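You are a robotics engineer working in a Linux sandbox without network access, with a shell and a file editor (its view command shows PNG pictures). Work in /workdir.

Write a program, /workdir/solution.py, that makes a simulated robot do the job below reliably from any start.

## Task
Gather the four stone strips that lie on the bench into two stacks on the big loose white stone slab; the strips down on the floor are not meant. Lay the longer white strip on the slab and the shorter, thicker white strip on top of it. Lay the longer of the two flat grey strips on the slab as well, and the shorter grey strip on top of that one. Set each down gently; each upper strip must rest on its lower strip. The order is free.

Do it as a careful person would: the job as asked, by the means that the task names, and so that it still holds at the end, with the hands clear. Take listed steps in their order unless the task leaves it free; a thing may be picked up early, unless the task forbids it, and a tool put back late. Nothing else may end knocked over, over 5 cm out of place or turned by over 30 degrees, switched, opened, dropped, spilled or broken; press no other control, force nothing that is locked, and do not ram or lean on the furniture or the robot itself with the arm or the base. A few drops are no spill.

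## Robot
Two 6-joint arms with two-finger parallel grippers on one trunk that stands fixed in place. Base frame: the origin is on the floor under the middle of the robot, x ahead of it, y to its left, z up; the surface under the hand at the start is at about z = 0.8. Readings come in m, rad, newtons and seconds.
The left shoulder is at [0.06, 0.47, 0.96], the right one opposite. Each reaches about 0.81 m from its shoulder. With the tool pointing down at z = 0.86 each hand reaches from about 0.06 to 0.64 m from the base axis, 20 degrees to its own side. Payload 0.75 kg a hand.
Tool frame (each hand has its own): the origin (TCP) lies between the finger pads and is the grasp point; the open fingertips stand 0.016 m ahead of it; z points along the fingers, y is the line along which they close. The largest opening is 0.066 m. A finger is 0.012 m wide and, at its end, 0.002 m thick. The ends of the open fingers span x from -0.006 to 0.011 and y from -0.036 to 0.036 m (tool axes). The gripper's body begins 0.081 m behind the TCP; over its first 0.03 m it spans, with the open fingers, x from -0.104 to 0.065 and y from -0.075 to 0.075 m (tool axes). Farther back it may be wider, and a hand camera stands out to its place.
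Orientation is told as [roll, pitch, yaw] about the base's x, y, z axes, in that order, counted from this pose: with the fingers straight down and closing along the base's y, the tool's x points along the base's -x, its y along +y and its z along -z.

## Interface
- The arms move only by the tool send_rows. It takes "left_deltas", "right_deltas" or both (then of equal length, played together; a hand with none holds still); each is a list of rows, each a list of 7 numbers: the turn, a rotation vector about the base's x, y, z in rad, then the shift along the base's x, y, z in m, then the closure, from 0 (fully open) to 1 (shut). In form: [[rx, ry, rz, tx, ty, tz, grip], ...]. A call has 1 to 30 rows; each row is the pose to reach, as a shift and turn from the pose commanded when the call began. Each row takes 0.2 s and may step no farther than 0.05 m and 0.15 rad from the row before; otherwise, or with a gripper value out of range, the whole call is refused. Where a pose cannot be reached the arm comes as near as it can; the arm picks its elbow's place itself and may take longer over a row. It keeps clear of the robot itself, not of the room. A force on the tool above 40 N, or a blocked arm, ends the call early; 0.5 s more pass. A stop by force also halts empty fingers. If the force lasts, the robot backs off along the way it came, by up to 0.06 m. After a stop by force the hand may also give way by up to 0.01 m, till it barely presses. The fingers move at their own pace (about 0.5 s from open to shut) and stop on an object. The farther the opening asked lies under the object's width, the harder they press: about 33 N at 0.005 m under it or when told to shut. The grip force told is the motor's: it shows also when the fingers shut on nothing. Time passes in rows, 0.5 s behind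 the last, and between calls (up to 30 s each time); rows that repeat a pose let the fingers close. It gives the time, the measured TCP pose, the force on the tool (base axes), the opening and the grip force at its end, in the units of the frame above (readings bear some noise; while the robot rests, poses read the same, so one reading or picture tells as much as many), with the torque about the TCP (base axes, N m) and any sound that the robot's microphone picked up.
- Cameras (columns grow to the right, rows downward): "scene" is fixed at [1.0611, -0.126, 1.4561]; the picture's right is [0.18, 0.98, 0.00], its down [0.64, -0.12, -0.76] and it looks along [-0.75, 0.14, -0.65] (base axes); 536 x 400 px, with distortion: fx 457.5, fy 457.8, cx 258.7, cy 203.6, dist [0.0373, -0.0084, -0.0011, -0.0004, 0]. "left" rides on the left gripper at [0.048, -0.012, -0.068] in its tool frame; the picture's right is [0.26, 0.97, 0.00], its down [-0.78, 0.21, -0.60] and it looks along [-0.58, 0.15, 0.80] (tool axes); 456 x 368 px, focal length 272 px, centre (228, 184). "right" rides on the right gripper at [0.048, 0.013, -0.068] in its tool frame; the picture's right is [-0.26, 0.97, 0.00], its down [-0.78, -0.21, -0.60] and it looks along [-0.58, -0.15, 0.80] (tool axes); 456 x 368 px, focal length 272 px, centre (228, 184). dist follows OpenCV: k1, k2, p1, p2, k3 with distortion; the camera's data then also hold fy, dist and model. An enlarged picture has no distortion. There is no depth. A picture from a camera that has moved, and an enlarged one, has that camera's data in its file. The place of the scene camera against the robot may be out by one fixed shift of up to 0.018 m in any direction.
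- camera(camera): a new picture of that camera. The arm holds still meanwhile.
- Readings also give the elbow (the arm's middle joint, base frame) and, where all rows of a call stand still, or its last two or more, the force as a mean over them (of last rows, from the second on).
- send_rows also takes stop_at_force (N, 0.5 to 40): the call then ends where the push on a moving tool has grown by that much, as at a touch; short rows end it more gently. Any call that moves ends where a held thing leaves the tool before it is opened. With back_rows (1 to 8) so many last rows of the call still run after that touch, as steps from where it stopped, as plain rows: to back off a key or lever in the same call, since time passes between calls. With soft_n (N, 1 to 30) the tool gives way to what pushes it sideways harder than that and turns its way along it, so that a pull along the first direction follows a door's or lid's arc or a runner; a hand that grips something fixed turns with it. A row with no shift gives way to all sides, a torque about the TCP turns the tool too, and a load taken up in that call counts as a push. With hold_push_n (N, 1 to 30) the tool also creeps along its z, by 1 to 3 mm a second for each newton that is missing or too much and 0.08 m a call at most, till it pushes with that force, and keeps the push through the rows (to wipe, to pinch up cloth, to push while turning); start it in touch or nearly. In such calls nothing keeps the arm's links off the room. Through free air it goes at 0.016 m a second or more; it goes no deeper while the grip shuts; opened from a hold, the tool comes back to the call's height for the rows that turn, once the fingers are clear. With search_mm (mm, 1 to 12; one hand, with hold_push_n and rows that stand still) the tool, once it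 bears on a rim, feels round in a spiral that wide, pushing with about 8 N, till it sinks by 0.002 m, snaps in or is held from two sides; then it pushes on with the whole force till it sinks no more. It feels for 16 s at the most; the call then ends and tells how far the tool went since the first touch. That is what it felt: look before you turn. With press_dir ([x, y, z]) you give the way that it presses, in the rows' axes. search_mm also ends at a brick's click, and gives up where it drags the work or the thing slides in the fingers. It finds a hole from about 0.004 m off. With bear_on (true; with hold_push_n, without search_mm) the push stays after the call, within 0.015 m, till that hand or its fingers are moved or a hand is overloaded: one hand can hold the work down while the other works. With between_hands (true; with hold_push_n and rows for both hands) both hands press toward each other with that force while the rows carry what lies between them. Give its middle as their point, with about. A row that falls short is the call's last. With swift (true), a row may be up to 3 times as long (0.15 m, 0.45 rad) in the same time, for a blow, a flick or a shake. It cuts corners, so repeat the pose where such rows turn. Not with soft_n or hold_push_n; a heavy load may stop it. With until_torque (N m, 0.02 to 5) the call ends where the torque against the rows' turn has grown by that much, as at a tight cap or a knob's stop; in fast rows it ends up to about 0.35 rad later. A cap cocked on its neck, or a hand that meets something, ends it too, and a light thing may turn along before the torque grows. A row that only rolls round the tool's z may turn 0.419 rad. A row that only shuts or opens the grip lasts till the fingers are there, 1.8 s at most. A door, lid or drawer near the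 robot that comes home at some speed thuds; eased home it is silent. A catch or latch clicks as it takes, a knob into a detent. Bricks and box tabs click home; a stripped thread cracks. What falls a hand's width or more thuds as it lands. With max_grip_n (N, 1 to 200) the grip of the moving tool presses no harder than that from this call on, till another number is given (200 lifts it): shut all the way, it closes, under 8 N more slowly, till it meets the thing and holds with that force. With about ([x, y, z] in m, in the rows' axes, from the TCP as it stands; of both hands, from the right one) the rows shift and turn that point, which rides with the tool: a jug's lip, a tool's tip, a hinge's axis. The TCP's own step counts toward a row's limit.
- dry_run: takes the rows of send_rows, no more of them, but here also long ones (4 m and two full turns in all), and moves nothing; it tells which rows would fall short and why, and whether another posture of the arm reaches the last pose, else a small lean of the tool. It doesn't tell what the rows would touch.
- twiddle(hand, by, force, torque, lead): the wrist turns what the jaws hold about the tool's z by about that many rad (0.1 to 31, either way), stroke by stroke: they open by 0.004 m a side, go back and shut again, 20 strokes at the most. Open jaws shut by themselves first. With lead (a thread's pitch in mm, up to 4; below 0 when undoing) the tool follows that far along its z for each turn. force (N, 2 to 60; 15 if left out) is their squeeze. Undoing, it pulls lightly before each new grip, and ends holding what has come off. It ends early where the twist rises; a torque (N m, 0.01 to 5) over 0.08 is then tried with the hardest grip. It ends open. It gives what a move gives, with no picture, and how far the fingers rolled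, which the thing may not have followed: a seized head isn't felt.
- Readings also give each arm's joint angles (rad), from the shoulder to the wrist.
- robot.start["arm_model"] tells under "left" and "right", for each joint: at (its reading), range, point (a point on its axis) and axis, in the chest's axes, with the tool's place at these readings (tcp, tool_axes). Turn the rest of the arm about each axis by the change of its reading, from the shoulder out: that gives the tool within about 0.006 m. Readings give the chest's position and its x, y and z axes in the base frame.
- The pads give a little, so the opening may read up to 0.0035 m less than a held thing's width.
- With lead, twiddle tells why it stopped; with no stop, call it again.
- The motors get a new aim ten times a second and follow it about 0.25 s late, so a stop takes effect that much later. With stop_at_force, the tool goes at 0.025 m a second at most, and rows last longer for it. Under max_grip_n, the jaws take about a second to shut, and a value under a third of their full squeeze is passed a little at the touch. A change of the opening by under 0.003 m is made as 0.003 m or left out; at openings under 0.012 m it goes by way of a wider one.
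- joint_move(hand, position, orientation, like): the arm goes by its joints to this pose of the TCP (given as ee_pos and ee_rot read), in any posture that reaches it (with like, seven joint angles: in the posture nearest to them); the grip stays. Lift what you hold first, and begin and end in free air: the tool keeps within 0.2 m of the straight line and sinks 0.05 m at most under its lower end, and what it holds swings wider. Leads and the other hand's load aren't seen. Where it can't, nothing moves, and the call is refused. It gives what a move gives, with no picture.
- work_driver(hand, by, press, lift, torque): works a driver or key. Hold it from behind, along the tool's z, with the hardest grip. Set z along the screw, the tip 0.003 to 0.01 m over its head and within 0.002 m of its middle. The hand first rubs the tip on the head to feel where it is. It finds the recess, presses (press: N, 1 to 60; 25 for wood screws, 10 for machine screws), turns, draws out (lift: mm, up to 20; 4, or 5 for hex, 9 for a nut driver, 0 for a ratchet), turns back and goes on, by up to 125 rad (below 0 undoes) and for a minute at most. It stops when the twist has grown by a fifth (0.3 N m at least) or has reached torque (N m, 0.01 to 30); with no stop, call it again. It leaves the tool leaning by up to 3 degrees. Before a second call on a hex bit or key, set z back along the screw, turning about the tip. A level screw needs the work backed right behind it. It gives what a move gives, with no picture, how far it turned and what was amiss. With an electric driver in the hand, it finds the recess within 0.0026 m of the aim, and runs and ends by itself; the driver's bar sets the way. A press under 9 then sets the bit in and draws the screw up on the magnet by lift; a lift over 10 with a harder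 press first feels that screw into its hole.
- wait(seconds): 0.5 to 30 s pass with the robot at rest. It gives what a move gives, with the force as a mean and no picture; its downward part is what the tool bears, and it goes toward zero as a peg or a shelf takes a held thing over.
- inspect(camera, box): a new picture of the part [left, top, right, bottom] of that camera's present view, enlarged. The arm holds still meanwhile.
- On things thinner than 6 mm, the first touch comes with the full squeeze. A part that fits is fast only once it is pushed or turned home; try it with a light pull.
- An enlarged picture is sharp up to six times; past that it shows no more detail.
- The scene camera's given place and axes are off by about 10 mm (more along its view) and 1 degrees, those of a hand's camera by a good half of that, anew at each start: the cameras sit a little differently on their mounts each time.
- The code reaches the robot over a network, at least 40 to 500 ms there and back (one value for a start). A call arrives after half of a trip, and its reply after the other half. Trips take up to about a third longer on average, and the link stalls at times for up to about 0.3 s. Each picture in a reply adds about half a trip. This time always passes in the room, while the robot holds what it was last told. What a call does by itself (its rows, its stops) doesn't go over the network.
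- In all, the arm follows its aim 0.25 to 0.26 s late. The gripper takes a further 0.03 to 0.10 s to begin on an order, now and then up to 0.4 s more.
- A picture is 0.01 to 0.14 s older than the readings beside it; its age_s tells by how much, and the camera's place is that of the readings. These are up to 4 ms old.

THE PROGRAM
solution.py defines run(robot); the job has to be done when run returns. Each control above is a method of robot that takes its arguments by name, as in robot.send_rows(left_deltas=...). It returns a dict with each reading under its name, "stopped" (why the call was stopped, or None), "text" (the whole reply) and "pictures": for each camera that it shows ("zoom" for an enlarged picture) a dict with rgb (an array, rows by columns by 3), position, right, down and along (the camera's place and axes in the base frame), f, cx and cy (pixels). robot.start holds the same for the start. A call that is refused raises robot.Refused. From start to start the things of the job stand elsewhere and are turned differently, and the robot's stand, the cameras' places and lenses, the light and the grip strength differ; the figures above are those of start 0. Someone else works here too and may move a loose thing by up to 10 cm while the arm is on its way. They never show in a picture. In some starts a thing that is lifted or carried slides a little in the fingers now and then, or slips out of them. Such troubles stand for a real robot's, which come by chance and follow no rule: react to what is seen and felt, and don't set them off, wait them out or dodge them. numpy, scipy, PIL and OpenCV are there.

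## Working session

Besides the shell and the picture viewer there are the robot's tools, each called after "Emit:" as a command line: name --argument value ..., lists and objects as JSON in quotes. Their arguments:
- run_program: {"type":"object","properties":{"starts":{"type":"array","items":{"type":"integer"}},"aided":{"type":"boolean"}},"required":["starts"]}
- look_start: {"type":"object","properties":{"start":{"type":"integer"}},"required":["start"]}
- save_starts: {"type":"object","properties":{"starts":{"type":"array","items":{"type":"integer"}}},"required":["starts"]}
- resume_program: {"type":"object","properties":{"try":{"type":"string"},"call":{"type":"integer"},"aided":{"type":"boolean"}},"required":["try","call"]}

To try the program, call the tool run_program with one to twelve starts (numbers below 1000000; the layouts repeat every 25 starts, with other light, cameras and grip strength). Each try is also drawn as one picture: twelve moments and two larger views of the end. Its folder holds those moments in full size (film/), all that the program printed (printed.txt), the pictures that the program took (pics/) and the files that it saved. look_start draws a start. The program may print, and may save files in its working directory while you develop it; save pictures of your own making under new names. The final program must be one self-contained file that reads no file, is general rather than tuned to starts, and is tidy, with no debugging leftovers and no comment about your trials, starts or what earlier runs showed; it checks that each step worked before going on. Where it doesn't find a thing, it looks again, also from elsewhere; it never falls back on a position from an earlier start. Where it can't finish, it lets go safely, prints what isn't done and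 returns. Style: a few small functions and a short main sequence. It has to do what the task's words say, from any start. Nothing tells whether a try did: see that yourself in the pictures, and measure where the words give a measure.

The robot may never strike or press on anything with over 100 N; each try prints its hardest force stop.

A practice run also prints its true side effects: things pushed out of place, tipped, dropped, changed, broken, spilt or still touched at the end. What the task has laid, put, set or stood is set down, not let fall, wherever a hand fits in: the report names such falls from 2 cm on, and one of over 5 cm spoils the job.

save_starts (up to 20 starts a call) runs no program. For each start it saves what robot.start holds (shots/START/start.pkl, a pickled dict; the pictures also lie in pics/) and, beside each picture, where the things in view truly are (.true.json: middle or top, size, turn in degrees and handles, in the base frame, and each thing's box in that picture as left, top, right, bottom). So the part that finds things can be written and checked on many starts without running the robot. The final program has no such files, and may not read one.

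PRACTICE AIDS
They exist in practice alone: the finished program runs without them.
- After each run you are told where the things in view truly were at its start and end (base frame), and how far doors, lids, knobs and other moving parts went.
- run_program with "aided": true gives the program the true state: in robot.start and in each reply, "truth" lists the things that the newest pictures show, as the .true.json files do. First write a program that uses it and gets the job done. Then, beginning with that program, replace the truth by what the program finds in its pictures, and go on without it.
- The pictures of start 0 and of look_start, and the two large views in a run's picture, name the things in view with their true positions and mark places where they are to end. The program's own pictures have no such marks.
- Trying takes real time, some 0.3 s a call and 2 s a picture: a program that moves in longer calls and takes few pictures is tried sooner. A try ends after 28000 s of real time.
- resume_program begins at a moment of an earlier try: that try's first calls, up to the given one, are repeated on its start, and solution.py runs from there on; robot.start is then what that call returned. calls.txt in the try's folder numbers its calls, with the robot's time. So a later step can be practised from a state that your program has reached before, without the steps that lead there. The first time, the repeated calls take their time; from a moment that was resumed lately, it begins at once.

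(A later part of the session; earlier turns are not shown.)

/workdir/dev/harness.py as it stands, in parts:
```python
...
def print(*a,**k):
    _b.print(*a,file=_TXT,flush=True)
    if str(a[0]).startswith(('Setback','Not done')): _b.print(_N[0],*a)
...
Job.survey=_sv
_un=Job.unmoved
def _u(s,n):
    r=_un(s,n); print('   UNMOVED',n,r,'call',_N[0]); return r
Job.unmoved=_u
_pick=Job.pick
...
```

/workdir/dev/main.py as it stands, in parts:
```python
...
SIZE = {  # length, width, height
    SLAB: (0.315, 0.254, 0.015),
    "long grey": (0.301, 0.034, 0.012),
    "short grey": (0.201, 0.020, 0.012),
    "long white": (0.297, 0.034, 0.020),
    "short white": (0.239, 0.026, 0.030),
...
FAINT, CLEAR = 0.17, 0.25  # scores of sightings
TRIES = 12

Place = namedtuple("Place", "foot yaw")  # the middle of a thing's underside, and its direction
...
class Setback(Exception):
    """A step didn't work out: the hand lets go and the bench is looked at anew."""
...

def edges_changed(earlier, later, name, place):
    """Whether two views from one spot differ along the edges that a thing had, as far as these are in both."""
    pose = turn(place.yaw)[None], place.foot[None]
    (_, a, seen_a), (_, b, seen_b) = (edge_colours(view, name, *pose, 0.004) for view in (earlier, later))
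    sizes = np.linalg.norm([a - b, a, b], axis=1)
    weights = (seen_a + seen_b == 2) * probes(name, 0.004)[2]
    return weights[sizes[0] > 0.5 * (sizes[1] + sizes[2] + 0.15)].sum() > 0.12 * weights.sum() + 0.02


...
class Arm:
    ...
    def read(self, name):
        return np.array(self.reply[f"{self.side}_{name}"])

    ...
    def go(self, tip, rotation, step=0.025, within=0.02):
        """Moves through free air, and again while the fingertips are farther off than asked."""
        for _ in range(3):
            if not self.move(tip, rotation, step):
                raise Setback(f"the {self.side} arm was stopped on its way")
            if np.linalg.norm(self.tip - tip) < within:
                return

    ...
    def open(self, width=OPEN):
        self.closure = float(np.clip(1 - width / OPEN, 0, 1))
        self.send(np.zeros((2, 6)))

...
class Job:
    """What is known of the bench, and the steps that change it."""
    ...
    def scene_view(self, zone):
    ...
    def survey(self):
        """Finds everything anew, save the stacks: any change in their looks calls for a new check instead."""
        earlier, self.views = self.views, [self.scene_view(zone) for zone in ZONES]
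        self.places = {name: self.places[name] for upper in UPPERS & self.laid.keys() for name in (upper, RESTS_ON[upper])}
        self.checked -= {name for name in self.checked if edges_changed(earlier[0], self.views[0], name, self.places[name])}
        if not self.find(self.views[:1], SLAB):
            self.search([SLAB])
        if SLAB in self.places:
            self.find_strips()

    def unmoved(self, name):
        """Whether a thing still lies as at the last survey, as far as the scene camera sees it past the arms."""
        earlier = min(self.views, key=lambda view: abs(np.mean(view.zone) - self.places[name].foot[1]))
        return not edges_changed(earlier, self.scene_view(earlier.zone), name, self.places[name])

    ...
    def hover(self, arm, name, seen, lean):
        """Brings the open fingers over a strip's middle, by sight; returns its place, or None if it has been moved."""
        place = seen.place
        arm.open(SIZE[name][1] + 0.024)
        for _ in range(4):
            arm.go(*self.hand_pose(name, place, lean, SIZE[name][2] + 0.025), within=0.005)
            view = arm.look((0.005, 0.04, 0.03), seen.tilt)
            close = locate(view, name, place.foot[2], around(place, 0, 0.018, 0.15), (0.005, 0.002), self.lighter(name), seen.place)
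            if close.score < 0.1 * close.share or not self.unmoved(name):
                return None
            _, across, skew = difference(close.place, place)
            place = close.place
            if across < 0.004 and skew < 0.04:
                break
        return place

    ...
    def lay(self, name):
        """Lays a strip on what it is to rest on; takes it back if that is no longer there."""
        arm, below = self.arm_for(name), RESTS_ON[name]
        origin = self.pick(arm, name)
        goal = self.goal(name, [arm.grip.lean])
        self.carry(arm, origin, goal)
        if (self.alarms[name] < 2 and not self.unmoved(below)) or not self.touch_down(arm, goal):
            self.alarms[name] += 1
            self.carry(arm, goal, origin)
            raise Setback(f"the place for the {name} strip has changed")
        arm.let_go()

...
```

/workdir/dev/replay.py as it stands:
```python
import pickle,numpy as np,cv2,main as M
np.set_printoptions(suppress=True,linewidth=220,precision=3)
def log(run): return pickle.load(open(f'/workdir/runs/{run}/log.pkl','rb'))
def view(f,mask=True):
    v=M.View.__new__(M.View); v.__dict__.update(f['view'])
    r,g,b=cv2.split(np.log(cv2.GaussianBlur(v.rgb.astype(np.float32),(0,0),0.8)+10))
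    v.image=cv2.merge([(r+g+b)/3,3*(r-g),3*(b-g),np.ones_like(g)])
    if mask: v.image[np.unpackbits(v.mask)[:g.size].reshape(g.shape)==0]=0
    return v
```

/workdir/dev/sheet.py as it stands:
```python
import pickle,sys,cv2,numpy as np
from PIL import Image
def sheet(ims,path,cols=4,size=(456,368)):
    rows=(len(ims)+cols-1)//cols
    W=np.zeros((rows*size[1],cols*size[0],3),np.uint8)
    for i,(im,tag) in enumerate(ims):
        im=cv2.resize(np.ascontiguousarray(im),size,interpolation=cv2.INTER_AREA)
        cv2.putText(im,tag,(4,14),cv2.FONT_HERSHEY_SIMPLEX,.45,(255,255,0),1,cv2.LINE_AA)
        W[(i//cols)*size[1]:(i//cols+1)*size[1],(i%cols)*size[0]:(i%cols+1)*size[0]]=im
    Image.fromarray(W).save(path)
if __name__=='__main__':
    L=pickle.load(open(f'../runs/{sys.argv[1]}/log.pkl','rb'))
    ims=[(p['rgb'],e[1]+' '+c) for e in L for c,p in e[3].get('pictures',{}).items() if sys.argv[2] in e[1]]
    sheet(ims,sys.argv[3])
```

```bash
cd /workdir/dev; python - <<'E'
from replay import *
import glob
for d in sorted(glob.glob('../runs/00[4-9]*')+glob.glob('../runs/01*')):
    L=log(d[8:])
    if isinstance(L,tuple): L=L[0]
    for i,e in enumerate(L):
        r=e[-1]
        if isinstance(r,dict) and r.get('stopped'):
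            kw=e[-2]; s='left' if 'left_deltas' in kw else 'right'
            print(d[8:],i+1,[x[1] if isinstance(x[1],str) else '' for x in L[i-2:i+1]],np.round(r[s+'_ee_pos'],3),r['stopped'][:60])
E
```

```text
005_start0 19 ['pick.look.picture', 'pick.feel_down.move', 'pick.feel_down.move'] [ 0.474 -0.249  0.816] stopped in row 10 (right hand): the force on the tool change
005_start0 31 ['set_down.go.move', 'set_down.feel_down.move', 'set_down.feel_down.move'] [ 0.417 -0.093  0.841] stopped in row 2 (right hand): the force on the tool changed
005_start0 33 ['set_down.feel_down.move', 'set_down.feel_down.move', 'set_down.feel_down.move'] [ 0.415 -0.094  0.83 ] stopped in row 5 (right hand): the force on the tool changed
005_start0 53 ['pick.look.picture', 'pick.feel_down.move', 'pick.feel_down.move'] [ 0.406 -0.347  0.816] stopped in row 10 (right hand): the force on the tool change
005_start0 58 ['bring.carry.go.move', 'bring.carry.go.move', 'bring.carry.go.move'] [ 0.408 -0.298  0.847] stopped in row 6 (right hand): the held thing left the tool;
005_start0 73 ['pick.look.picture', 'pick.feel_down.move', 'pick.feel_down.move'] [ 0.398 -0.322  0.816] stopped in row 10 (right hand): the force on the tool change
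005_start0 88 ['bring.carry.go.move', 'set_down.go.move', 'set_down.feel_down.move'] [ 0.407 -0.091  0.857] stopped in row 5 (right hand): the force on the tool changed
005_start0 90 ['set_down.feel_down.move', 'set_down.feel_down.move', 'set_down.feel_down.move'] [ 0.407 -0.094  0.841] stopped in row 9 (right hand): the force on the tool changed
005_start16 75 ['pick.look.picture', 'pick.feel_down.move', 'pick.feel_down.move'] [0.536 0.294 0.829] stopped in row 3 (left hand): the force on the tool changed 
005_start16 77 ['pick.feel_down.move', 'pick.feel_down.move', 'pick.feel_down.move'] [0.532 0.293 0.817] stopped in row 5 (left hand): the force on the tool changed 
005_start16 89 ['set_down.go.move', 'set_down.feel_down.move', 'set_down.feel_down.move'] [0.493 0.128 0.839] stopped in row 4 (left hand): the force on the tool changed 
005_start16 91 ['set_down.feel_down.move', 'set_down.feel_down.move', 'set_down.feel_down.move'] [0.494 0.128 0.831] stopped in row 2 (left hand): the force on the tool changed 
005_start16 111 ['pick.look.picture', 'pick.feel_down.move', 'pick.feel_down.move'] [0.41  0.435 0.817] stopped in row 9 (left hand): the force on the tool changed 
005_start16 112 ['pick.feel_down.move', 'pick.feel_down.move', 'pick.feel_down.move'] [0.41  0.434 0.817] stopped in row 6 (left hand): the force on the tool passed i
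005_start16 173 ['set_down.go.move', 'set_down.feel_down.move', 'set_down.feel_down.move'] [0.493 0.129 0.852] stopped in row 11 (left hand): the force on the tool changed
006_start0 35 ['pick.unmoved.scene_view', 'pick.feel_down.move', 'pick.feel_down.move'] [ 0.392 -0.26   0.816] stopped in row 11 (right hand): the force on the tool change
006_start0 46 ['bring.unmoved.scene_view', 'set_down.go.move', 'set_down.feel_down.move'] [ 0.422 -0.089  0.845] stopped in row 2 (right hand): the force on the tool changed
006_start0 48 ['set_down.feel_down.move', 'set_down.feel_down.bears.move', 'set_down.feel_down.move'] [ 0.419 -0.093  0.83 ] stopped in row 6 (right hand): the force on the tool changed
006_start0 55 ['set_down.go.move', 'set_down.feel_down.move', 'set_down.feel_down.move'] [ 0.422 -0.092  0.845] stopped in row 4 (right hand): the force on the tool changed
006_start0 57 ['set_down.feel_down.move', 'set_down.feel_down.bears.move', 'set_down.feel_down.move'] [ 0.419 -0.095  0.834] stopped in row 3 (right hand): the force on the tool changed
006_start0 62 ['set_down.go.move', 'set_down.feel_down.move', 'set_down.feel_down.move'] [ 0.42  -0.094  0.835] stopped in row 2 (right hand): the force on the tool changed
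006_start0 85 ['pick.unmoved.scene_view', 'pick.feel_down.move', 'pick.feel_down.move'] [ 0.397 -0.349  0.816] stopped in row 10 (right hand): the force on the tool change
006_start0 100 ['bring.carry.go.move', 'set_down.go.move', 'set_down.feel_down.move'] [ 0.42  -0.095  0.857] stopped in row 6 (right hand): the force on the tool changed
006_start0 102 ['set_down.feel_down.move', 'set_down.feel_down.bears.move', 'set_down.feel_down.move'] [ 0.416 -0.098  0.846] stopped in row 4 (right hand): the force on the tool changed
006_start0 104 ['set_down.feel_down.move', 'set_down.feel_down.bears.move', 'set_down.feel_down.move'] [ 0.416 -0.098  0.842] stopped in row 3 (right hand): the force on the tool changed
006_start0 109 ['set_down.go.move', 'set_down.go.move', 'set_down.feel_down.move'] [ 0.421 -0.094  0.86 ] stopped in row 1 (right hand): the force on the tool changed
006_start0 111 ['set_down.feel_down.move', 'set_down.feel_down.bears.move', 'set_down.feel_down.move'] [ 0.416 -0.099  0.846] stopped in row 3 (right hand): the force on the tool changed
006_start0 113 ['set_down.feel_down.move', 'set_down.feel_down.bears.move', 'set_down.feel_down.move'] [ 0.415 -0.101  0.843] stopped in row 2 (right hand): the force on the tool changed
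006_start0 118 ['set_down.go.move', 'set_down.feel_down.move', 'set_down.feel_down.move'] [ 0.418 -0.097  0.842] stopped in row 11 (right hand): the force on the tool change
006_start0 142 ['pick.unmoved.scene_view', 'pick.feel_down.move', 'pick.feel_down.move'] [0.442 0.223 0.817] stopped in row 11 (left hand): the force on the tool changed
006_start0 156 ['set_down.go.move', 'set_down.feel_down.move', 'set_down.feel_down.move'] [0.439 0.04  0.837] stopped in row 3 (left hand): the force on the tool changed 
006_start0 158 ['set_down.feel_down.move', 'set_down.feel_down.bears.move', 'set_down.feel_down.move'] [0.437 0.043 0.832] stopped in row 2 (left hand): the force on the tool changed 
006_start0 162 ['set_down.feel_down.bears', 'set_down.go.move', 'set_down.feel_down.move'] [0.441 0.037 0.845] stopped in row 1 (left hand): the force on the tool changed 
006_start0 164 ['set_down.feel_down.move', 'set_down.feel_down.bears.move', 'set_down.feel_down.move'] [0.438 0.04  0.831] stopped in row 3 (left hand): the force on the tool changed 
006_start0 168 ['set_down.feel_down.bears', 'set_down.go.move', 'set_down.feel_down.move'] [0.44  0.038 0.844] stopped in row 1 (left hand): the force on the tool changed 
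006_start0 170 ['set_down.feel_down.move', 'set_down.feel_down.bears.move', 'set_down.feel_down.move'] [0.437 0.041 0.831] stopped in row 2 (left hand): the force on the tool changed 
006_start0 194 ['pick.unmoved.scene_view', 'pick.feel_down.move', 'pick.feel_down.move'] [0.522 0.314 0.818] stopped in row 10 (left hand): the force on the tool changed
006_start0 210 ['bring.carry.go.move', 'set_down.go.move', 'set_down.feel_down.move'] [0.436 0.04  0.86 ] stopped in row 4 (left hand): the force on the tool changed 
006_start0 211 ['set_down.go.move', 'set_down.feel_down.move', 'set_down.feel_down.move'] [0.434 0.042 0.856] stopped in row 2 (left hand): the force on the tool changed 
006_start0 213 ['set_down.feel_down.move', 'set_down.feel_down.bears.move', 'set_down.feel_down.move'] [0.434 0.043 0.852] stopped in row 3 (left hand): the force on the tool changed 
006_start0 219 ['set_down.go.move', 'set_down.go.move', 'set_down.feel_down.move'] [0.436 0.042 0.869] stopped in row 1 (left hand): the force on the tool changed 
006_start0 221 ['set_down.feel_down.move', 'set_down.feel_down.bears.move', 'set_down.feel_down.move'] [0.432 0.046 0.854] stopped in row 2 (left hand): the force on the tool changed 
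006_start0 223 ['set_down.feel_down.move', 'set_down.feel_down.bears.move', 'set_down.feel_down.move'] [0.434 0.046 0.852] stopped in row 3 (left hand): the force on the tool changed 
006_start0 229 ['set_down.go.move', 'set_down.go.move', 'set_down.feel_down.move'] [0.436 0.044 0.865] stopped in row 2 (left hand): the force on the tool changed 
006_start0 231 ['set_down.feel_down.move', 'set_down.feel_down.bears.move', 'set_down.feel_down.move'] [0.433 0.048 0.852] stopped in row 2 (left hand): the force on the tool changed 
006_start16 20 ['pick.unmoved.scene_view', 'pick.feel_down.move', 'pick.feel_down.move'] [ 0.591 -0.165  0.819] stopped in row 9 (right hand): the force on the tool changed
006_start16 35 ['set_down.go.move', 'set_down.feel_down.move', 'set_down.feel_down.move'] [0.45  0.019 0.837] stopped in row 12 (right hand): the force on the tool change
006_start16 74 ['pick.unmoved.scene_view', 'pick.feel_down.move', 'pick.feel_down.move'] [ 0.488 -0.258  0.817] stopped in row 10 (right hand): the force on the tool change
006_start16 114 ['set_down.go.move', 'set_down.feel_down.move', 'set_down.feel_down.move'] [0.447 0.014 0.849] stopped in row 5 (right hand): the force on the tool changed
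006_start16 116 ['set_down.feel_down.move', 'set_down.feel_down.bears.move', 'set_down.feel_down.move'] [0.446 0.012 0.846] stopped in row 2 (right hand): the force on the tool changed
006_start16 120 ['set_down.feel_down.bears', 'set_down.go.move', 'set_down.feel_down.move'] [0.449 0.018 0.86 ] stopped in row 1 (right hand): the force on the tool changed
006_start16 122 ['set_down.feel_down.move', 'set_down.feel_down.bears.move', 'set_down.feel_down.move'] [0.446 0.013 0.847] stopped in row 3 (right hand): the force on the tool changed
006_start16 128 ['set_down.go.move', 'set_down.feel_down.move', 'set_down.feel_down.move'] [0.448 0.014 0.85 ] stopped in row 1 (right hand): the force on the tool changed
006_start16 130 ['set_down.feel_down.move', 'set_down.feel_down.bears.move', 'set_down.feel_down.move'] [0.448 0.015 0.846] stopped in row 3 (right hand): the force on the tool changed
006_start2 24 ['pick.unmoved.scene_view', 'pick.feel_down.move', 'pick.feel_down.move'] [ 0.457 -0.203  0.816] stopped in row 8 (right hand): the force on the tool changed
006_start2 37 ['set_down.go.move', 'set_down.feel_down.move', 'set_down.feel_down.move'] [ 0.381 -0.052  0.83 ] stopped in row 11 (right hand): the force on the tool change
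006_start2 57 ['pick.unmoved.scene_view', 'pick.feel_down.move', 'pick.feel_down.move'] [ 0.537 -0.302  0.817] stopped in row 11 (right hand): the force on the tool change
006_start2 73 ['set_down.go.move', 'set_down.feel_down.move', 'set_down.feel_down.move'] [ 0.38  -0.055  0.851] stopped in row 5 (right hand): the force on the tool changed
006_start2 75 ['set_down.feel_down.move', 'set_down.feel_down.bears.move', 'set_down.feel_down.move'] [ 0.379 -0.057  0.842] stopped in row 3 (right hand): the force on the tool changed
006_start2 98 ['pick.unmoved.scene_view', 'pick.feel_down.move', 'pick.feel_down.move'] [0.472 0.27  0.817] stopped in row 8 (left hand): the force on the tool changed 
006_start2 111 ['bring.unmoved.scene_view', 'set_down.go.move', 'set_down.feel_down.move'] [0.39  0.066 0.849] stopped in row 1 (left hand): the force on the tool changed 
006_start2 113 ['set_down.feel_down.move', 'set_down.feel_down.bears.move', 'set_down.feel_down.move'] [0.386 0.071 0.832] stopped in row 4 (left hand): the force on the tool changed 
006_start2 120 ['set_down.go.move', 'set_down.feel_down.move', 'set_down.feel_down.move'] [0.389 0.07  0.836] stopped in row 10 (left hand): the force on the tool changed
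006_start2 122 ['set_down.feel_down.move', 'set_down.feel_down.bears.move', 'set_down.feel_down.move'] [0.388 0.072 0.831] stopped in row 2 (left hand): the force on the tool changed 
006_start2 128 ['set_down.go.move', 'set_down.feel_down.move', 'set_down.feel_down.move'] [0.391 0.067 0.846] stopped in row 4 (left hand): the force on the tool changed 
006_start2 130 ['set_down.feel_down.move', 'set_down.feel_down.bears.move', 'set_down.feel_down.move'] [0.389 0.07  0.831] stopped in row 3 (left hand): the force on the tool changed 
006_start7 20 ['pick.unmoved.scene_view', 'pick.feel_down.move', 'pick.feel_down.move'] [ 0.502 -0.179  0.824] stopped in row 3 (right hand): the force on the tool changed
006_start7 22 ['pick.feel_down.move', 'pick.feel_down.bears.move', 'pick.feel_down.move'] [ 0.502 -0.178  0.816] stopped in row 3 (right hand): the force on the tool changed
006_start7 35 ['bring.unmoved.scene_view', 'set_down.go.move', 'set_down.feel_down.move'] [ 0.359 -0.005  0.846] stopped in row 2 (right hand): the force on the tool changed
006_start7 37 ['set_down.feel_down.move', 'set_down.feel_down.bears.move', 'set_down.feel_down.move'] [ 0.356 -0.009  0.832] stopped in row 3 (right hand): the force on the tool changed
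006_start7 41 ['set_down.feel_down.bears', 'set_down.go.move', 'set_down.feel_down.move'] [ 0.362 -0.002  0.85 ] stopped in row 2 (right hand): the force on the tool changed
006_start7 43 ['set_down.feel_down.move', 'set_down.feel_down.bears.move', 'set_down.feel_down.move'] [ 0.358 -0.01   0.832] stopped in row 5 (right hand): the force on the tool changed
006_start7 49 ['set_down.go.move', 'set_down.feel_down.move', 'set_down.feel_down.move'] [ 0.36  -0.007  0.843] stopped in row 3 (right hand): the force on the tool changed
006_start7 51 ['set_down.feel_down.move', 'set_down.feel_down.bears.move', 'set_down.feel_down.move'] [ 0.358 -0.01   0.832] stopped in row 3 (right hand): the force on the tool changed
006_start7 71 ['pick.unmoved.scene_view', 'pick.feel_down.move', 'pick.feel_down.move'] [ 0.362 -0.377  0.816] stopped in row 8 (right hand): the force on the tool changed
006_start7 101 ['set_down.go.move', 'set_down.feel_down.move', 'set_down.feel_down.move'] [ 0.352 -0.006  0.858] stopped in row 2 (right hand): the force on the tool changed
006_start7 103 ['set_down.feel_down.move', 'set_down.feel_down.bears.move', 'set_down.feel_down.move'] [ 0.35  -0.01   0.847] stopped in row 3 (right hand): the force on the tool changed
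006_start7 105 ['set_down.feel_down.move', 'set_down.feel_down.bears.move', 'set_down.feel_down.move'] [ 0.35  -0.011  0.844] stopped in row 3 (right hand): the force on the tool changed
006_start7 109 ['set_down.feel_down.bears', 'set_down.go.move', 'set_down.feel_down.move'] [ 0.352 -0.007  0.854] stopped in row 4 (right hand): the force on the tool changed
006_start7 111 ['set_down.feel_down.move', 'set_down.feel_down.bears.move', 'set_down.feel_down.move'] [ 0.349 -0.011  0.845] stopped in row 2 (right hand): the force on the tool changed
006_start7 115 ['set_down.feel_down.bears', 'set_down.go.move', 'set_down.feel_down.move'] [ 0.354 -0.004  0.859] stopped in row 2 (right hand): the force on the tool changed
006_start7 117 ['set_down.feel_down.move', 'set_down.feel_down.bears.move', 'set_down.feel_down.move'] [ 0.351 -0.009  0.844] stopped in row 5 (right hand): the force on the tool changed
006_start7 150 ['pick.unmoved.scene_view', 'pick.feel_down.move', 'pick.feel_down.move'] [0.432 0.322 0.817] stopped in row 11 (left hand): the force on the tool changed
006_start7 154 ['pick.feel_down.bears', 'pick.open', 'bring.carry.go.move'] [0.435 0.32  0.848] stopped in row 5 (left hand): the held thing left the tool; 
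006_start7 171 ['pick.unmoved.scene_view', 'pick.feel_down.move', 'pick.feel_down.move'] [0.43  0.322 0.817] stopped in row 8 (left hand): the force on the tool changed 
006_start7 176 ['pick.open', 'bring.carry.go.move', 'bring.carry.go.move'] [0.416 0.282 0.856] stopped in row 5 (left hand): the held thing left the tool; 
006_start7 193 ['pick.unmoved.scene_view', 'pick.feel_down.move', 'pick.feel_down.move'] [0.421 0.296 0.816] stopped in row 10 (left hand): the force on the tool changed
006_start7 205 ['bring.unmoved.scene_view', 'set_down.go.move', 'set_down.feel_down.move'] [0.35  0.124 0.845] stopped in row 5 (left hand): the force on the tool changed 
006_start7 207 ['set_down.feel_down.move', 'set_down.feel_down.bears.move', 'set_down.feel_down.move'] [0.347 0.128 0.831] stopped in row 3 (left hand): the force on the tool changed 
006_start7 227 ['pick.unmoved.scene_view', 'pick.feel_down.move', 'pick.feel_down.move'] [0.344 0.474 0.816] stopped in row 10 (left hand): the force on the tool changed
006_start7 295 ['survey.scene_view', 'withdraw.feel_down.move', 'withdraw.feel_down.move'] [0.342 0.475 0.822] stopped in row 9 (left hand): the force on the tool changed 
006_start7 314 ['pick.unmoved.scene_view', 'pick.feel_down.move', 'pick.feel_down.move'] [0.336 0.473 0.816] stopped in row 9 (left hand): the force on the tool changed 
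006_start7 319 ['pick.open', 'bring.carry.go.move', 'bring.carry.go.move'] [0.35  0.43  0.848] stopped in row 6 (left hand): the held thing left the tool; 
006_start7 335 ['pick.unmoved.scene_view', 'pick.feel_down.move', 'pick.feel_down.move'] [0.354 0.443 0.816] stopped in row 10 (left hand): the force on the tool changed
006_start7 401 ['survey.scene_view', 'withdraw.feel_down.move', 'withdraw.feel_down.move'] [0.355 0.444 0.826] stopped in row 5 (left hand): the force on the tool changed 
006_start7 420 ['pick.unmoved.scene_view', 'pick.feel_down.move', 'pick.feel_down.move'] [0.352 0.444 0.816] stopped in row 9 (left hand): the force on the tool changed 
006_start7 490 ['survey.scene_view', 'withdraw.feel_down.move', 'withdraw.feel_down.move'] [0.353 0.444 0.825] stopped in row 6 (left hand): the force on the tool changed 
007_start16 153 ['pick.feel_down.move', 'pick.feel_down.move', 'pick.feel_down.move'] [0.407 0.439 0.817] stopped in row 5 (left hand): the force on the tool passed i
007_start2 147 ['pick.feel_down.move', 'pick.feel_down.move', 'pick.feel_down.move'] [0.319 0.441 0.817] stopped in row 5 (left hand): the force on the tool passed i
007_start7 207 ['bring.carry.go.move', 'bring.carry.go.move', 'bring.carry.go.move'] [0.368 0.23  0.856] stopped in row 5 (left hand): the held thing left the tool; 
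007_start7 262 ['pick.feel_down.move', 'pick.feel_down.move', 'pick.feel_down.move'] [0.346 0.478 0.816] stopped in row 5 (left hand): the force on the tool passed i
007_start7 265 ['pick.open', 'bring.carry.go.move', 'bring.carry.go.move'] [0.351 0.479 0.851] stopped in row 1 (left hand): the held thing left the tool; 
007_start7 285 ['pick.feel_down.move', 'pick.feel_down.move', 'pick.feel_down.move'] [0.342 0.475 0.816] stopped in row 5 (left hand): the force on the tool passed i
008_start10 110 ['pick.feel_down', 'pick.open', 'carry.go.move'] [0.508 0.223 0.858] stopped in row 6 (left hand): the held thing left the tool; 
008_start19 154 ['pick.feel_down', 'pick.open', 'carry.go.move'] [0.352 0.348 0.861] stopped in row 5 (left hand): the held thing left the tool; 
008_start7 74 ['pick.feel_down.move', 'pick.feel_down', 'pick.open'] [ 0.362 -0.379  0.816] stopped in row 1 (right hand): the force on the tool passed 
008_start7 153 ['pick.feel_down.move', 'pick.feel_down.move', 'pick.feel_down.move'] [0.346 0.478 0.816] stopped in row 4 (left hand): the force on the tool passed i
008_start7 162 ['carry.go.move', 'carry.go.move', 'carry.go.move'] [0.348 0.134 0.879] stopped in row 6 (left hand): the held thing left the tool; 
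009_start4 130 ['pick.feel_down', 'pick.open', 'carry.go.move'] [0.375 0.147 0.86 ] stopped in row 6 (left hand): the held thing left the tool; 
010_start11 77 ['pick.feel_down', 'pick.open', 'carry.go.move'] [ 0.339 -0.41   0.862] stopped in row 5 (right hand): the held thing left the tool;
010_start12 26 ['pick.feel_down', 'pick.open', 'carry.go.move'] [ 0.386 -0.218  0.863] stopped in row 6 (right hand): the held thing left the tool;
010_start18 46 ['pick.feel_down', 'pick.open', 'carry.go.move'] [ 0.418 -0.214  0.865] stopped in row 6 (right hand): the held thing left the tool;
010_start18 73 ['pick.feel_down', 'pick.open', 'carry.go.move'] [ 0.416 -0.22   0.865] stopped in row 6 (right hand): the held thing left the tool;
010_start18 145 ['pick.feel_down', 'pick.open', 'carry.go.move'] [ 0.399 -0.289  0.863] stopped in row 5 (right hand): the held thing left the tool;
```

```bash
cd /workdir/dev; python - <<'E'
s=open('main.py').read()
s=s.replace('''def edges_changed(earlier, later, name, place):
    """Whether two views from one spot differ along the edges that a thing had, as far as these are in both."""''','''def edge_change(earlier, later, name, place):
    """The share of a thing's edges along which two views from one spot differ, as far as these are in both."""''')
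s=s.replace("    return weights[sizes[0] > 0.5 * (sizes[1] + sizes[2] + 0.15)].sum() > 0.12 * weights.sum() + 0.02","    return weights[sizes[0] > 0.5 * (sizes[1] + sizes[2] + 0.15)].sum() / (weights.sum() + 0.17)")
s=s.replace("        self.checked -= {name for name in self.checked if edges_changed(earlier[0], self.views[0], name, self.places[name])}","        self.checked = {name for name in self.checked if edge_change(earlier[0], self.views[0], name, self.places[name]) < SLIGHT}")
s=s.replace('''    def unmoved(self, name):
        """Whether a thing still lies as at the last survey, as far as the scene camera sees it past the arms."""''','''    def change(self, name):
        """How much a thing has changed since the last survey, as far as the scene camera sees it past the arms."""''')
s=s.replace("        return not edges_changed(earlier, self.scene_view(earlier.zone), name, self.places[name])","        return edge_change(earlier, self.scene_view(earlier.zone), name, self.places[name])")
s=s.replace("or not self.unmoved(name):","or self.change(name) > SLIGHT:")
s=s.replace("(self.alarms[name] < 2 and not self.unmoved(below))","(self.alarms[name] < 2 and self.change(below) > MARKED)")
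s=s.replace("TRIES = 12\n","SLIGHT, MARKED = 0.12, 0.33  # changes in a thing's looks; a shadow makes less than a marked one\nTRIES = 12\n")
open('main.py','w').write(s)
h=open('harness.py').read()
h=h.replace("_un=Job.unmoved","_un=Job.change").replace("Job.unmoved=_u","Job.change=_u").replace("print('   UNMOVED',n,r,","print('   CHANGE',n,round(float(r),2),")
open('harness.py','w').write(h)
open('inject_drop.py','w').write('''
# ---- practice only: lets each strip go once on its way, to try the recovery
_carry=Job.carry; _DROPPED=set(); _RNG=[None]
def _cy(s,arm,start,end):
    name=arm.grip.name
    if _RNG[0] is None: _RNG[0]=np.random.default_rng(int(abs(s.robot.start['pictures']['scene']['position'][0])*1e6)+SALT)
    if name in _DROPPED or name not in WHICH: return _carry(s,arm,start,end)
    _DROPPED.add(name); count=int(max(np.linalg.norm(end.foot-start.foot)/.05,abs(end.yaw-start.yaw)/.25))+1
    at=_RNG[0].integers(max(1,int(FROM*count)),count+1); k=[0]; go=arm.go
    def g(*a,**kw):
        go(*a,**kw)
        if k[0]==at:
            print(f'Setback: TEST DROP of {name} at step {at} of {count}')
            arm.grip=None; arm.open(SIZE[name][1]+.012); arm.open(0.0); raise Setback(f'the {name} strip slipped out of the fingers')
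        k[0]+=1
    arm.go=g
    try: _carry(s,arm,start,end)
    finally: del arm.go
Job.carry=_cy
''')
E
(cat main.py harness.py inject_drop.py; echo "SALT=0; FROM=0.4; WHICH=set(RESTS_ON)") > ../solution.py; python -c "import ast;ast.parse(open('../solution.py').read())"; grep -n "unmoved\|edges_changed" main.py
```

```text
(no output)
```

Emit:
run_program --starts '[25,26,27,28,29,30]' --aided true

```text
start 25: the program ran to its end; ended at 2416 s after 1428 calls; force stops 0; side effects: strip tipped; picture: runs/011_start25/film.png
truly, at the start (base frame, m): stone strip middle [0.441, 0.219, 0.81], turned 6.0 degrees; white stone slab middle [0.444, -0.022, 0.807], turned 169.0 degrees; stone strip middle [0.522, 0.31, 0.815], turned 7.0 degrees; broken stone strip middle [0.466, -0.249, 0.806], turned 10.0 degrees; broken stone strip middle [0.394, -0.345, 0.806], turned -177.0 degrees; spanner middle [0.665, 0.15, 0.804], turned 94.0 degrees; bench scale tare button middle [0.734, 0.095, 0.819], slid to -0.0 (shut 0.0, open 0.002); rubber stamp middle [0.45, -0.49, 0.839], turned 90.0 degrees; spray bottle middle [0.78, 0.34, 0.935], turned -100.0 degrees; finished tile middle [0.59, 0.51, 0.805], turned 91.0 degrees; marble offcut middle [0.751, -0.023, 0.805], turned 64.0 degrees
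truly, at the end (base frame, m): stone strip middle [0.448, 0.046, 0.825], turned 8.0 degrees; white stone slab middle [0.449, -0.032, 0.807], turned 168.0 degrees; stone strip middle [0.461, 0.062, 0.85], turned 7.0 degrees; broken stone strip middle [0.442, -0.026, 0.821], turned -6.0 degrees; broken stone strip middle [0.406, -0.066, 0.821], turned -177.0 degrees; rubber stamp middle [0.45, -0.49, 0.839], turned 90.0 degrees
truly, parts that move: bench scale tare button slides from 0 (shut) to 2 (open) mm: -0 at the start, -0 to -0 on the way, -0 at the end
34 Setback: TEST DROP of long grey at step 3 of 4
36 Setback: the long grey strip slipped out of the fingers.
116 Setback: TEST DROP of short grey at step 5 of 6
118 Setback: the short grey strip slipped out of the fingers.
148 Setback: the fingers didn't shut on the short grey strip.
175 Setback: the fingers didn't shut on the short grey strip.
221 Setback: the place for the short grey strip has changed.
250 Setback: the fingers didn't shut on the short grey strip.
272 Setback: the fingers didn't shut on the short grey strip.
297 Setback: the fingers didn't shut on the short grey strip.
322 Setback: the fingers didn't shut on the short grey strip.
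349 Setback: the fingers didn't shut on the short grey strip.
383 Setback: the fingers didn't shut on the short grey strip.
414 Setback: the fingers didn't shut on the short grey strip.
446 Setback: the fingers didn't shut on the short grey strip.
483 Setback: TEST DROP of long white at step 2 of 4
485 Setback: the long white strip slipped out of the fingers.
523 Setback: the fingers didn't shut on the long white strip.
555 Setback: the fingers didn't shut on the long white strip.
590 Setback: the fingers didn't shut on the long white strip.
621 Setback: the fingers didn't shut on the long white strip.
653 Setback: the fingers didn't shut on the long white strip.
684 Setback: the fingers didn't shut on the long white strip.
719 Setback: the fingers didn't shut on the long white strip.
754 Setback: the fingers didn't shut on the long white strip.
789 Setback: the fingers didn't shut on the long white strip.
874 Setback: the long grey strip has been moved.
911 Setback: the long grey strip isn't where it was seen.
946 Setback: the long grey strip isn't where it was seen.
982 Setback: the long grey strip isn't where it was seen.
1024 Setback: the long grey strip has been moved.
1061 Setback: the long grey strip isn't where it was seen.
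1109 Setback: the long grey strip has been moved.
1145 Setback: the long grey strip isn't where it was seen.
1181 Setback: the long grey strip isn't where it was seen.
1217 Setback: the long grey strip isn't where it was seen.
1272 Setback: TEST DROP of short white at step 6 of 6
1274 Setback: the short white strip slipped out of the fingers.
1313 Setback: the fingers didn't shut on the short white strip.
1353 Setback: the fingers didn't shut on the short white strip.
1428 Not done: the short grey strip doesn't rest on the long grey strip.

start 26: the program ran to its end; ended at 1376 s after 796 calls; force stops 0; side effects: strip tipped; picture: runs/011_start26/film.png
truly, at the start (base frame, m): stone strip middle [0.4, 0.25, 0.81], turned -180.0 degrees; white stone slab middle [0.383, 0.016, 0.807], turned 158.0 degrees; stone strip middle [0.286, 0.4, 0.815], turned -77.0 degrees; broken stone strip middle [0.476, -0.242, 0.806], turned -7.0 degrees; broken stone strip middle [0.346, -0.397, 0.806], turned 14.0 degrees; batch card middle [0.67, -0.15, 0.801], turned 90.0 degrees; rubber stamp middle [0.4, -0.49, 0.839], turned 90.0 degrees; marble offcut middle [0.701, -0.023, 0.805], turned 64.0 degrees; spanner middle [0.615, 0.15, 0.804], turned 94.0 degrees; bench scale tare button middle [0.684, 0.095, 0.819], slid to -0.0 (shut 0.0, open 0.002); ink pad middle [0.54, -0.46, 0.808], turned 90.0 degrees
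truly, at the end (base frame, m): stone strip middle [0.392, 0.197, 0.817], turned 175.0 degrees; white stone slab middle [0.383, 0.017, 0.807], turned 158.0 degrees; stone strip middle [0.286, 0.4, 0.815], turned -77.0 degrees; broken stone strip middle [0.375, -0.01, 0.821], turned 0.0 degrees; broken stone strip middle [0.373, -0.017, 0.833], turned 0.0 degrees; rubber stamp middle [0.4, -0.49, 0.839], turned 90.0 degrees; ink pad middle [0.54, -0.46, 0.808], turned 90.0 degrees; finished tile middle [0.54, 0.51, 0.805], turned 91.0 degrees
truly, parts that move: bench scale tare button slides from 0 (shut) to 2 (open) mm: -0 at the start, -0 to -0 on the way, -0 at the end; spray bottle trigger turns from 0 (shut) to 20 (open) degrees: -0 at the start, -0 to -0 on the way, -0 at the end
32 Setback: TEST DROP of long grey at step 4 of 5
34 Setback: the long grey strip slipped out of the fingers.
100 Setback: TEST DROP of short grey at step 5 of 8
102 Setback: the short grey strip slipped out of the fingers.
184 Setback: TEST DROP of long white at step 2 of 4
186 Setback: the long white strip slipped out of the fingers.
236 Setback: the fingers didn't shut on the long white strip.
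283 Setback: the fingers didn't shut on the long white strip.
334 Setback: the fingers didn't shut on the long white strip.
398 Setback: the fingers didn't shut on the long white strip.
448 Setback: the fingers didn't shut on the long white strip.
496 Setback: the fingers didn't shut on the long white strip.
543 Setback: the fingers didn't shut on the long white strip.
605 Setback: the fingers didn't shut on the long white strip.
666 Setback: the fingers didn't shut on the long white strip.
714 Setback: the fingers didn't shut on the long white strip.
763 Setback: the fingers didn't shut on the long white strip.
796 Not done: the long white strip doesn't rest on the slab.
796 Not done: the short white strip doesn't rest on the long white strip.

start 27: the program ran to its end; ended at 957 s after 680 calls; force stops 0; side effects: strip was dropped, not set down; stone strip was let fall 5 cm into its place; picture: runs/011_start27/film.png
truly, at the start (base frame, m): stone strip middle [0.477, 0.264, 0.81], turned 177.0 degrees; white stone slab middle [0.401, 0.015, 0.807], turned 177.0 degrees; stone strip middle [0.322, 0.449, 0.815], turned -81.0 degrees; broken stone strip middle [0.452, -0.193, 0.806], turned 5.0 degrees; broken stone strip middle [0.537, -0.294, 0.806], turned 160.0 degrees; spanner middle [0.665, 0.2, 0.804], turned 94.0 degrees; rubber stamp middle [0.45, -0.44, 0.839], turned 90.0 degrees; bench scale tare button middle [0.734, 0.145, 0.819], slid to -0.0 (shut 0.0, open 0.002); batch card middle [0.72, -0.1, 0.801], turned 90.0 degrees
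truly, at the end (base frame, m): stone strip middle [0.428, 0.185, 0.81], turned 179.0 degrees; white stone slab middle [0.401, 0.015, 0.807], turned 177.0 degrees; stone strip middle [0.322, 0.449, 0.815], turned -81.0 degrees; broken stone strip middle [0.452, -0.193, 0.806], turned 5.0 degrees; broken stone strip middle [0.537, -0.294, 0.806], turned 160.0 degrees; rubber stamp middle [0.45, -0.44, 0.839], turned 90.0 degrees; batch card middle [0.72, -0.1, 0.801], turned 90.0 degrees; marble offcut middle [0.751, 0.027, 0.805], turned 64.0 degrees; ink pad middle [0.59, -0.41, 0.808], turned 90.0 degrees; spanner middle [0.665, 0.2, 0.804], turned 94.0 degrees; bench scale tare button middle [0.734, 0.145, 0.819], slid to -0.0 (shut 0.0, open 0.002)
truly, parts that move: bench scale tare button slides from 0 (shut) to 2 (open) mm: -0 at the start, -0 to -0 on the way, -0 at the end; spray bottle trigger turns from 0 (shut) to 20 (open) degrees: -0 at the start, -0 to -0 on the way, -0 at the end
(*halfway, step) and self.move(tip, rotation, step)
                                         ~~~~~~~~~^^^^^^^^^^^^^^^^^^^^^
  File "solution.py", line 854, in _mv
    w=_where(); r=_move(s,tip,rot,*a,**k); e=-s.way_to(tip,rot)*1e3
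                  ~~~~~^^^^^^^^^^^^^^^^^^
  File "solution.py", line 361, in move
    return self.move(*halfway, step) and self.move(tip, rotation, step)
                                         ~~~~~~~~~^^^^^^^^^^^^^^^^^^^^^
  File "solution.py", line 854, in _mv
    w=_where(); r=_move(s,tip,rot,*a,**k); e=-s.way_to(tip,rot)*1e3
                  ~~~~~^^^^^^^^^^^^^^^^^^
  File "solution.py", line 361, in move
    return self.move(*halfway, step) and self.move(tip, rotation, step)
           ~~~~~~~~~^^^^^^^^^^^^^^^^
  File "solution.py", line 854, in _mv
    w=_where(); r=_move(s,tip,rot,*a,**k); e=-s.way_to(tip,rot)*1e3
                  ~~~~~^^^^^^^^^^^^^^^^^^
  File "solution.py", line 370, in move
    if not self.send(rows):
           ~~~~~~~~~^^^^^^
  File "solution.py", line 345, in send
    self.reply = self.robot.send_rows(**{f"{self.side}_deltas": np.insert(rows, 6, self.closure, 1).tolist()})
                 ~~~~~~~~~~~~~~~~~~~~^^^^^^^^^^^^^^^^^^^^^^^^^^^^^^^^^^^^^^^^^^^^^^^^^^^^^^^^^^^^^^^^^^^^^^^^^
  File "solution.py", line 831, in f
    r=getattr(s._r,name)(**kw); _N[0]+=1; _note(r)
    ~~~~~~~~~^^^^^^^^^^^^^^^^^^^^^^^^^^^^^^^^^^^^^^^^^^^^^^^^^^^^^^^^^^^^^^^^^^^^^^^^^^^^^^^^^^^^
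    for chunk in iterable:
                 ^^^^^^^^
    yield from _iterencode_dict(o, _current_indent_level)
    yield from chunks
    yield from chunks
    chunks = _iterencode_list(value, _current_indent_level)
RecursionError: maximum recursion depth exceeded

start 28: the program ran to its end; ended at 717 s after 447 calls; force stops 0; side effects: broken stone strip was let fall 3 cm into its place; picture: runs/011_start28/film.png
truly, at the start (base frame, m): stone strip middle [0.457, 0.245, 0.81], turned 173.0 degrees; white stone slab middle [0.39, 0.0, 0.807], turned -21.0 degrees; stone strip middle [0.465, 0.451, 0.815], turned -87.0 degrees; broken stone strip middle [0.421, -0.225, 0.806], turned -175.0 degrees; broken stone strip middle [0.493, -0.312, 0.806], turned -176.0 degrees; spanner middle [0.665, 0.15, 0.804], turned 94.0 degrees
truly, at the end (base frame, m): stone strip middle [0.405, 0.028, 0.825], turned -172.0 degrees; white stone slab middle [0.39, 0.0, 0.807], turned -21.0 degrees; stone strip middle [0.384, 0.03, 0.85], turned -174.0 degrees; broken stone strip middle [0.398, -0.141, 0.806], turned -174.0 degrees; broken stone strip middle [0.493, -0.312, 0.806], turned -176.0 degrees; rubber stamp middle [0.45, -0.49, 0.839], turned 90.0 degrees
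truly, parts that move: bench scale tare button slides from 0 (shut) to 2 (open) mm: -0 at the start, -0 to -0 on the way, -0 at the end
34 Setback: TEST DROP of long grey at step 2 of 4
36 Setback: the long grey strip slipped out of the fingers.
57 Setback: the fingers didn't shut on the long grey strip.
78 Setback: the fingers didn't shut on the long grey strip.
98 Setback: the fingers didn't shut on the long grey strip.
119 Setback: the fingers didn't shut on the long grey strip.
144 Setback: the fingers didn't shut on the long grey strip.
164 Setback: the fingers didn't shut on the long grey strip.
184 Setback: the fingers didn't shut on the long grey strip.
205 Setback: the fingers didn't shut on the long grey strip.
229 Setback: the fingers didn't shut on the long grey strip.
249 Setback: the fingers didn't shut on the long grey strip.
270 Setback: the fingers didn't shut on the long grey strip.
305 Setback: TEST DROP of long white at step 5 of 5
307 Setback: the long white strip slipped out of the fingers.
381 Setback: TEST DROP of short white at step 6 of 9
383 Setback: the short white strip slipped out of the fingers.
447 Not done: the long grey strip doesn't rest on the slab.
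447 Not done: the short grey strip doesn't rest on the long grey strip.

start 29: the program ran to its end; ended at 860 s after 479 calls; force stops 0; side effects: broken stone strip was let fall 5 cm into its place; picture: runs/011_start29/film.png
truly, at the start (base frame, m): stone strip middle [0.37, 0.153, 0.81], turned 2.0 degrees; white stone slab middle [0.37, -0.035, 0.807], turned 178.0 degrees; stone strip middle [0.374, 0.395, 0.815], turned 21.0 degrees; broken stone strip middle [0.432, -0.218, 0.806], turned 4.0 degrees; broken stone strip middle [0.392, -0.369, 0.806], turned 44.0 degrees; spanner middle [0.665, 0.15, 0.804], turned 94.0 degrees; rubber stamp middle [0.45, -0.49, 0.839], turned 90.0 degrees; bench scale tare button middle [0.734, 0.095, 0.819], slid to -0.0 (shut 0.0, open 0.002); ink pad middle [0.59, -0.46, 0.808], turned 90.0 degrees; marble offcut middle [0.751, -0.023, 0.805], turned 64.0 degrees; spray bottle middle [0.78, 0.34, 0.935], turned -100.0 degrees; batch card middle [0.72, -0.15, 0.801], turned 90.0 degrees; finished tile middle [0.59, 0.51, 0.805], turned 91.0 degrees
truly, at the end (base frame, m): stone strip middle [0.378, 0.022, 0.825], turned 16.0 degrees; white stone slab middle [0.37, -0.036, 0.807], turned 178.0 degrees; stone strip middle [0.386, 0.023, 0.85], turned 15.0 degrees; broken stone strip middle [0.412, -0.182, 0.806], turned -2.0 degrees; broken stone strip middle [0.392, -0.369, 0.806], turned 44.0 degrees; rubber stamp middle [0.45, -0.49, 0.839], turned 90.0 degrees
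truly, parts that move: bench scale tare button slides from 0 (shut) to 2 (open) mm: -0 at the start, -0 to -0 on the way, -0 at the end; spray bottle trigger turns from 0 (shut) to 20 (open) degrees: -0 at the start, -0 to -0 on the way, -0 at the end
31 Setback: TEST DROP of long grey at step 1 of 3
33 Setback: the long grey strip slipped out of the fingers.
57 Setback: the fingers didn't shut on the long grey strip.
82 Setback: the fingers didn't shut on the long grey strip.
108 Setback: the fingers didn't shut on the long grey strip.
134 Setback: the fingers didn't shut on the long grey strip.
160 Setback: the fingers didn't shut on the long grey strip.
186 Setback: the fingers didn't shut on the long grey strip.
207 Setback: the fingers didn't shut on the long grey strip.
232 Setback: the fingers didn't shut on the long grey strip.
259 Setback: the fingers didn't shut on the long grey strip.
278 Setback: the fingers didn't shut on the long grey strip.
304 Setback: the fingers didn't shut on the long grey strip.
320 Setback: the long white strip has been moved.
346 Setback: TEST DROP of long white at step 1 of 3
348 Setback: the long white strip slipped out of the fingers.
414 Setback: TEST DROP of short white at step 5 of 8
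416 Setback: the short white strip slipped out of the fingers.
479 Not done: the long grey strip doesn't rest on the slab.
479 Not done: the short grey strip doesn't rest on the long grey strip.

start 30: the program ran to its end; ended at 573 s after 324 calls; force stops 0; side effects: strip tipped; picture: runs/011_start30/film.png
truly, at the start (base frame, m): stone strip middle [0.474, 0.258, 0.81], turned -2.0 degrees; white stone slab middle [0.394, 0.015, 0.807], turned -166.0 degrees; stone strip middle [0.384, 0.442, 0.815], turned -162.0 degrees; broken stone strip middle [0.45, -0.21, 0.806], turned -180.0 degrees; broken stone strip middle [0.561, -0.31, 0.806], turned 158.0 degrees; spanner middle [0.665, 0.15, 0.804], turned 94.0 degrees; batch card middle [0.72, -0.15, 0.801], turned 90.0 degrees
truly, at the end (base frame, m): stone strip middle [0.373, 0.064, 0.825], turned 34.0 degrees; white stone slab middle [0.394, 0.015, 0.807], turned -166.0 degrees; stone strip middle [0.391, 0.075, 0.848], turned -147.0 degrees; broken stone strip middle [0.389, -0.056, 0.821], turned -140.0 degrees; broken stone strip middle [0.386, -0.057, 0.833], turned -139.0 degrees; rubber stamp middle [0.45, -0.49, 0.839], turned 90.0 degrees
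truly, parts that move: bench scale tare button slides from 0 (shut) to 2 (open) mm: -0 at the start, -0 to -0 on the way, -0 at the end
35 Setback: TEST DROP of long grey at step 4 of 4
37 Setback: the long grey strip slipped out of the fingers.
105 Setback: TEST DROP of short grey at step 3 of 7
107 Setback: the short grey strip slipped out of the fingers.
194 Setback: TEST DROP of long white at step 5 of 5
196 Setback: the long white strip slipped out of the fingers.
260 Setback: TEST DROP of short white at step 6 of 8
262 Setback: the short white strip slipped out of the fingers.
```

```bash
cd /workdir/dev; for s in 25 26 27 28 29 30; do echo == $s; grep -A7 "TEST DROP" ../runs/011_start$s/log.txt | grep "TEST\|TRUTH" | cut -c1-150; done; grep -n "Setback\|PICK" ../runs/011_start27/log.txt | head -20; ls ../runs/011_start26 ../runs/011_start26/film
```

```text
== 25
Setback: TEST DROP of long grey at step 3 of 4
      TRUTH long grey [0.419, -0.118, 0.821] 8.0 tilt 0 [0.815, 0.827]
Setback: TEST DROP of short grey at step 5 of 6
      TRUTH short grey [0.406, -0.1, 0.821] -175.0 tilt 0 [0.815, 0.827]
Setback: TEST DROP of long white at step 2 of 4
      TRUTH long white [0.443, 0.127, 0.81] 6.0 tilt 0 [0.8, 0.82]
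Setback: TEST DROP of short white at step 6 of 6
      TRUTH short white [0.454, 0.027, 0.862] 2.0 tilt 12 [0.84, 0.884]
      TRUTH short white [0.454, 0.024, 0.863] 3.0 tilt 2 [0.845, 0.881]
      TRUTH short white [0.453, 0.03, 0.861] 3.0 tilt 17 [0.838, 0.884]
== 26
Setback: TEST DROP of long grey at step 4 of 5
      TRUTH long grey [0.394, -0.065, 0.821] -1.0 tilt 0 [0.815, 0.827]
Setback: TEST DROP of short grey at step 5 of 8
      TRUTH short grey [0.357, -0.16, 0.814] 7.0 tilt 8 [0.8, 0.828]
Setback: TEST DROP of long white at step 2 of 4
      TRUTH long white [0.392, 0.182, 0.817] -179.0 tilt 90 [0.8, 0.834]
== 27
Setback: TEST DROP of long grey at step 2 of 5
      TRUTH long white [0.428, 0.185, 0.81] 179.0 tilt 0 [0.8, 0.82]
== 28
Setback: TEST DROP of long grey at step 2 of 4
      TRUTH long grey [0.397, -0.144, 0.806] -175.0 tilt 0 [0.8, 0.812]
Setback: TEST DROP of long white at step 5 of 5
      TRUTH long white [0.394, 0.03, 0.825] -174.0 tilt 0 [0.815, 0.835]
Setback: TEST DROP of short white at step 6 of 9
      TRUTH short white [0.41, 0.181, 0.825] -142.0 tilt 5 [0.8, 0.851]
      TRUTH short white [0.402, 0.186, 0.825] -142.0 tilt 5 [0.8, 0.85]
      TRUTH short white [0.395, 0.191, 0.825] -142.0 tilt 5 [0.8, 0.85]
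== 29
Setback: TEST DROP of long grey at step 1 of 3
      TRUTH long grey [0.409, -0.186, 0.806] 0.0 tilt 0 [0.8, 0.812]
Setback: TEST DROP of long white at step 1 of 3
      TRUTH long white [0.412, 0.092, 0.824] 9.0 tilt 18 [0.8, 0.849]
Setback: TEST DROP of short white at step 5 of 8
      TRUTH short white [0.378, 0.161, 0.815] 20.0 tilt 0 [0.8, 0.83]
== 30
Setback: TEST DROP of long grey at step 4 of 4
      TRUTH long grey [0.38, -0.056, 0.821] -139.0 tilt 0 [0.815, 0.827]
Setback: TEST DROP of short grey at step 3 of 7
      TRUTH short grey [0.485, -0.201, 0.806] 167.0 tilt 0 [0.8, 0.812]
Setback: TEST DROP of long white at step 5 of 5
      TRUTH long white [0.367, 0.06, 0.825] 33.0 tilt 0 [0.815, 0.835]
Setback: TEST DROP of short white at step 6 of 8
      TRUTH short white [0.357, 0.187, 0.813] -157.0 tilt 90 [0.8, 0.826]
9:=== PICK long grey
30:Setback: TEST DROP of long grey at step 2 of 5
32:Setback: the long grey strip slipped out of the fingers.
51:=== PICK long grey
../runs/011_start26:
calls.txt
film
film.png
log.pkl
log.txt
pics
printed.txt
solution.py

../runs/011_start26/film:
00_0s.png
01_47s.png
02_102s.png
03_150s.png
04_213s.png
05_334s.png
06_466s.png
07_722s.png
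08_849s.png
09_995s.png
10_1229s.png
11_1376s.png
```

```bash
cd /workdir/dev; python - <<'E'
from replay import *
from sheet import sheet
ims=[]
for s in (25,26,27,28,29,30):
    L,F=log(f'011_start{s}')
    drops=[int(l.split()[0]) for l in open(f'../runs/011_start{s}/printed.txt') if 'TEST DROP' in l]
    for d in drops:
        for i in range(d,len(L)):
            if L[i][0]=='inspect':
                im=L[i][3]['pictures']['zoom']['rgb']; ims.append((im,f'{s} @{i+1}')); break
print(len(ims)); sheet(ims[:20],'/tmp/a.png',4)
E
```

```text
18
```

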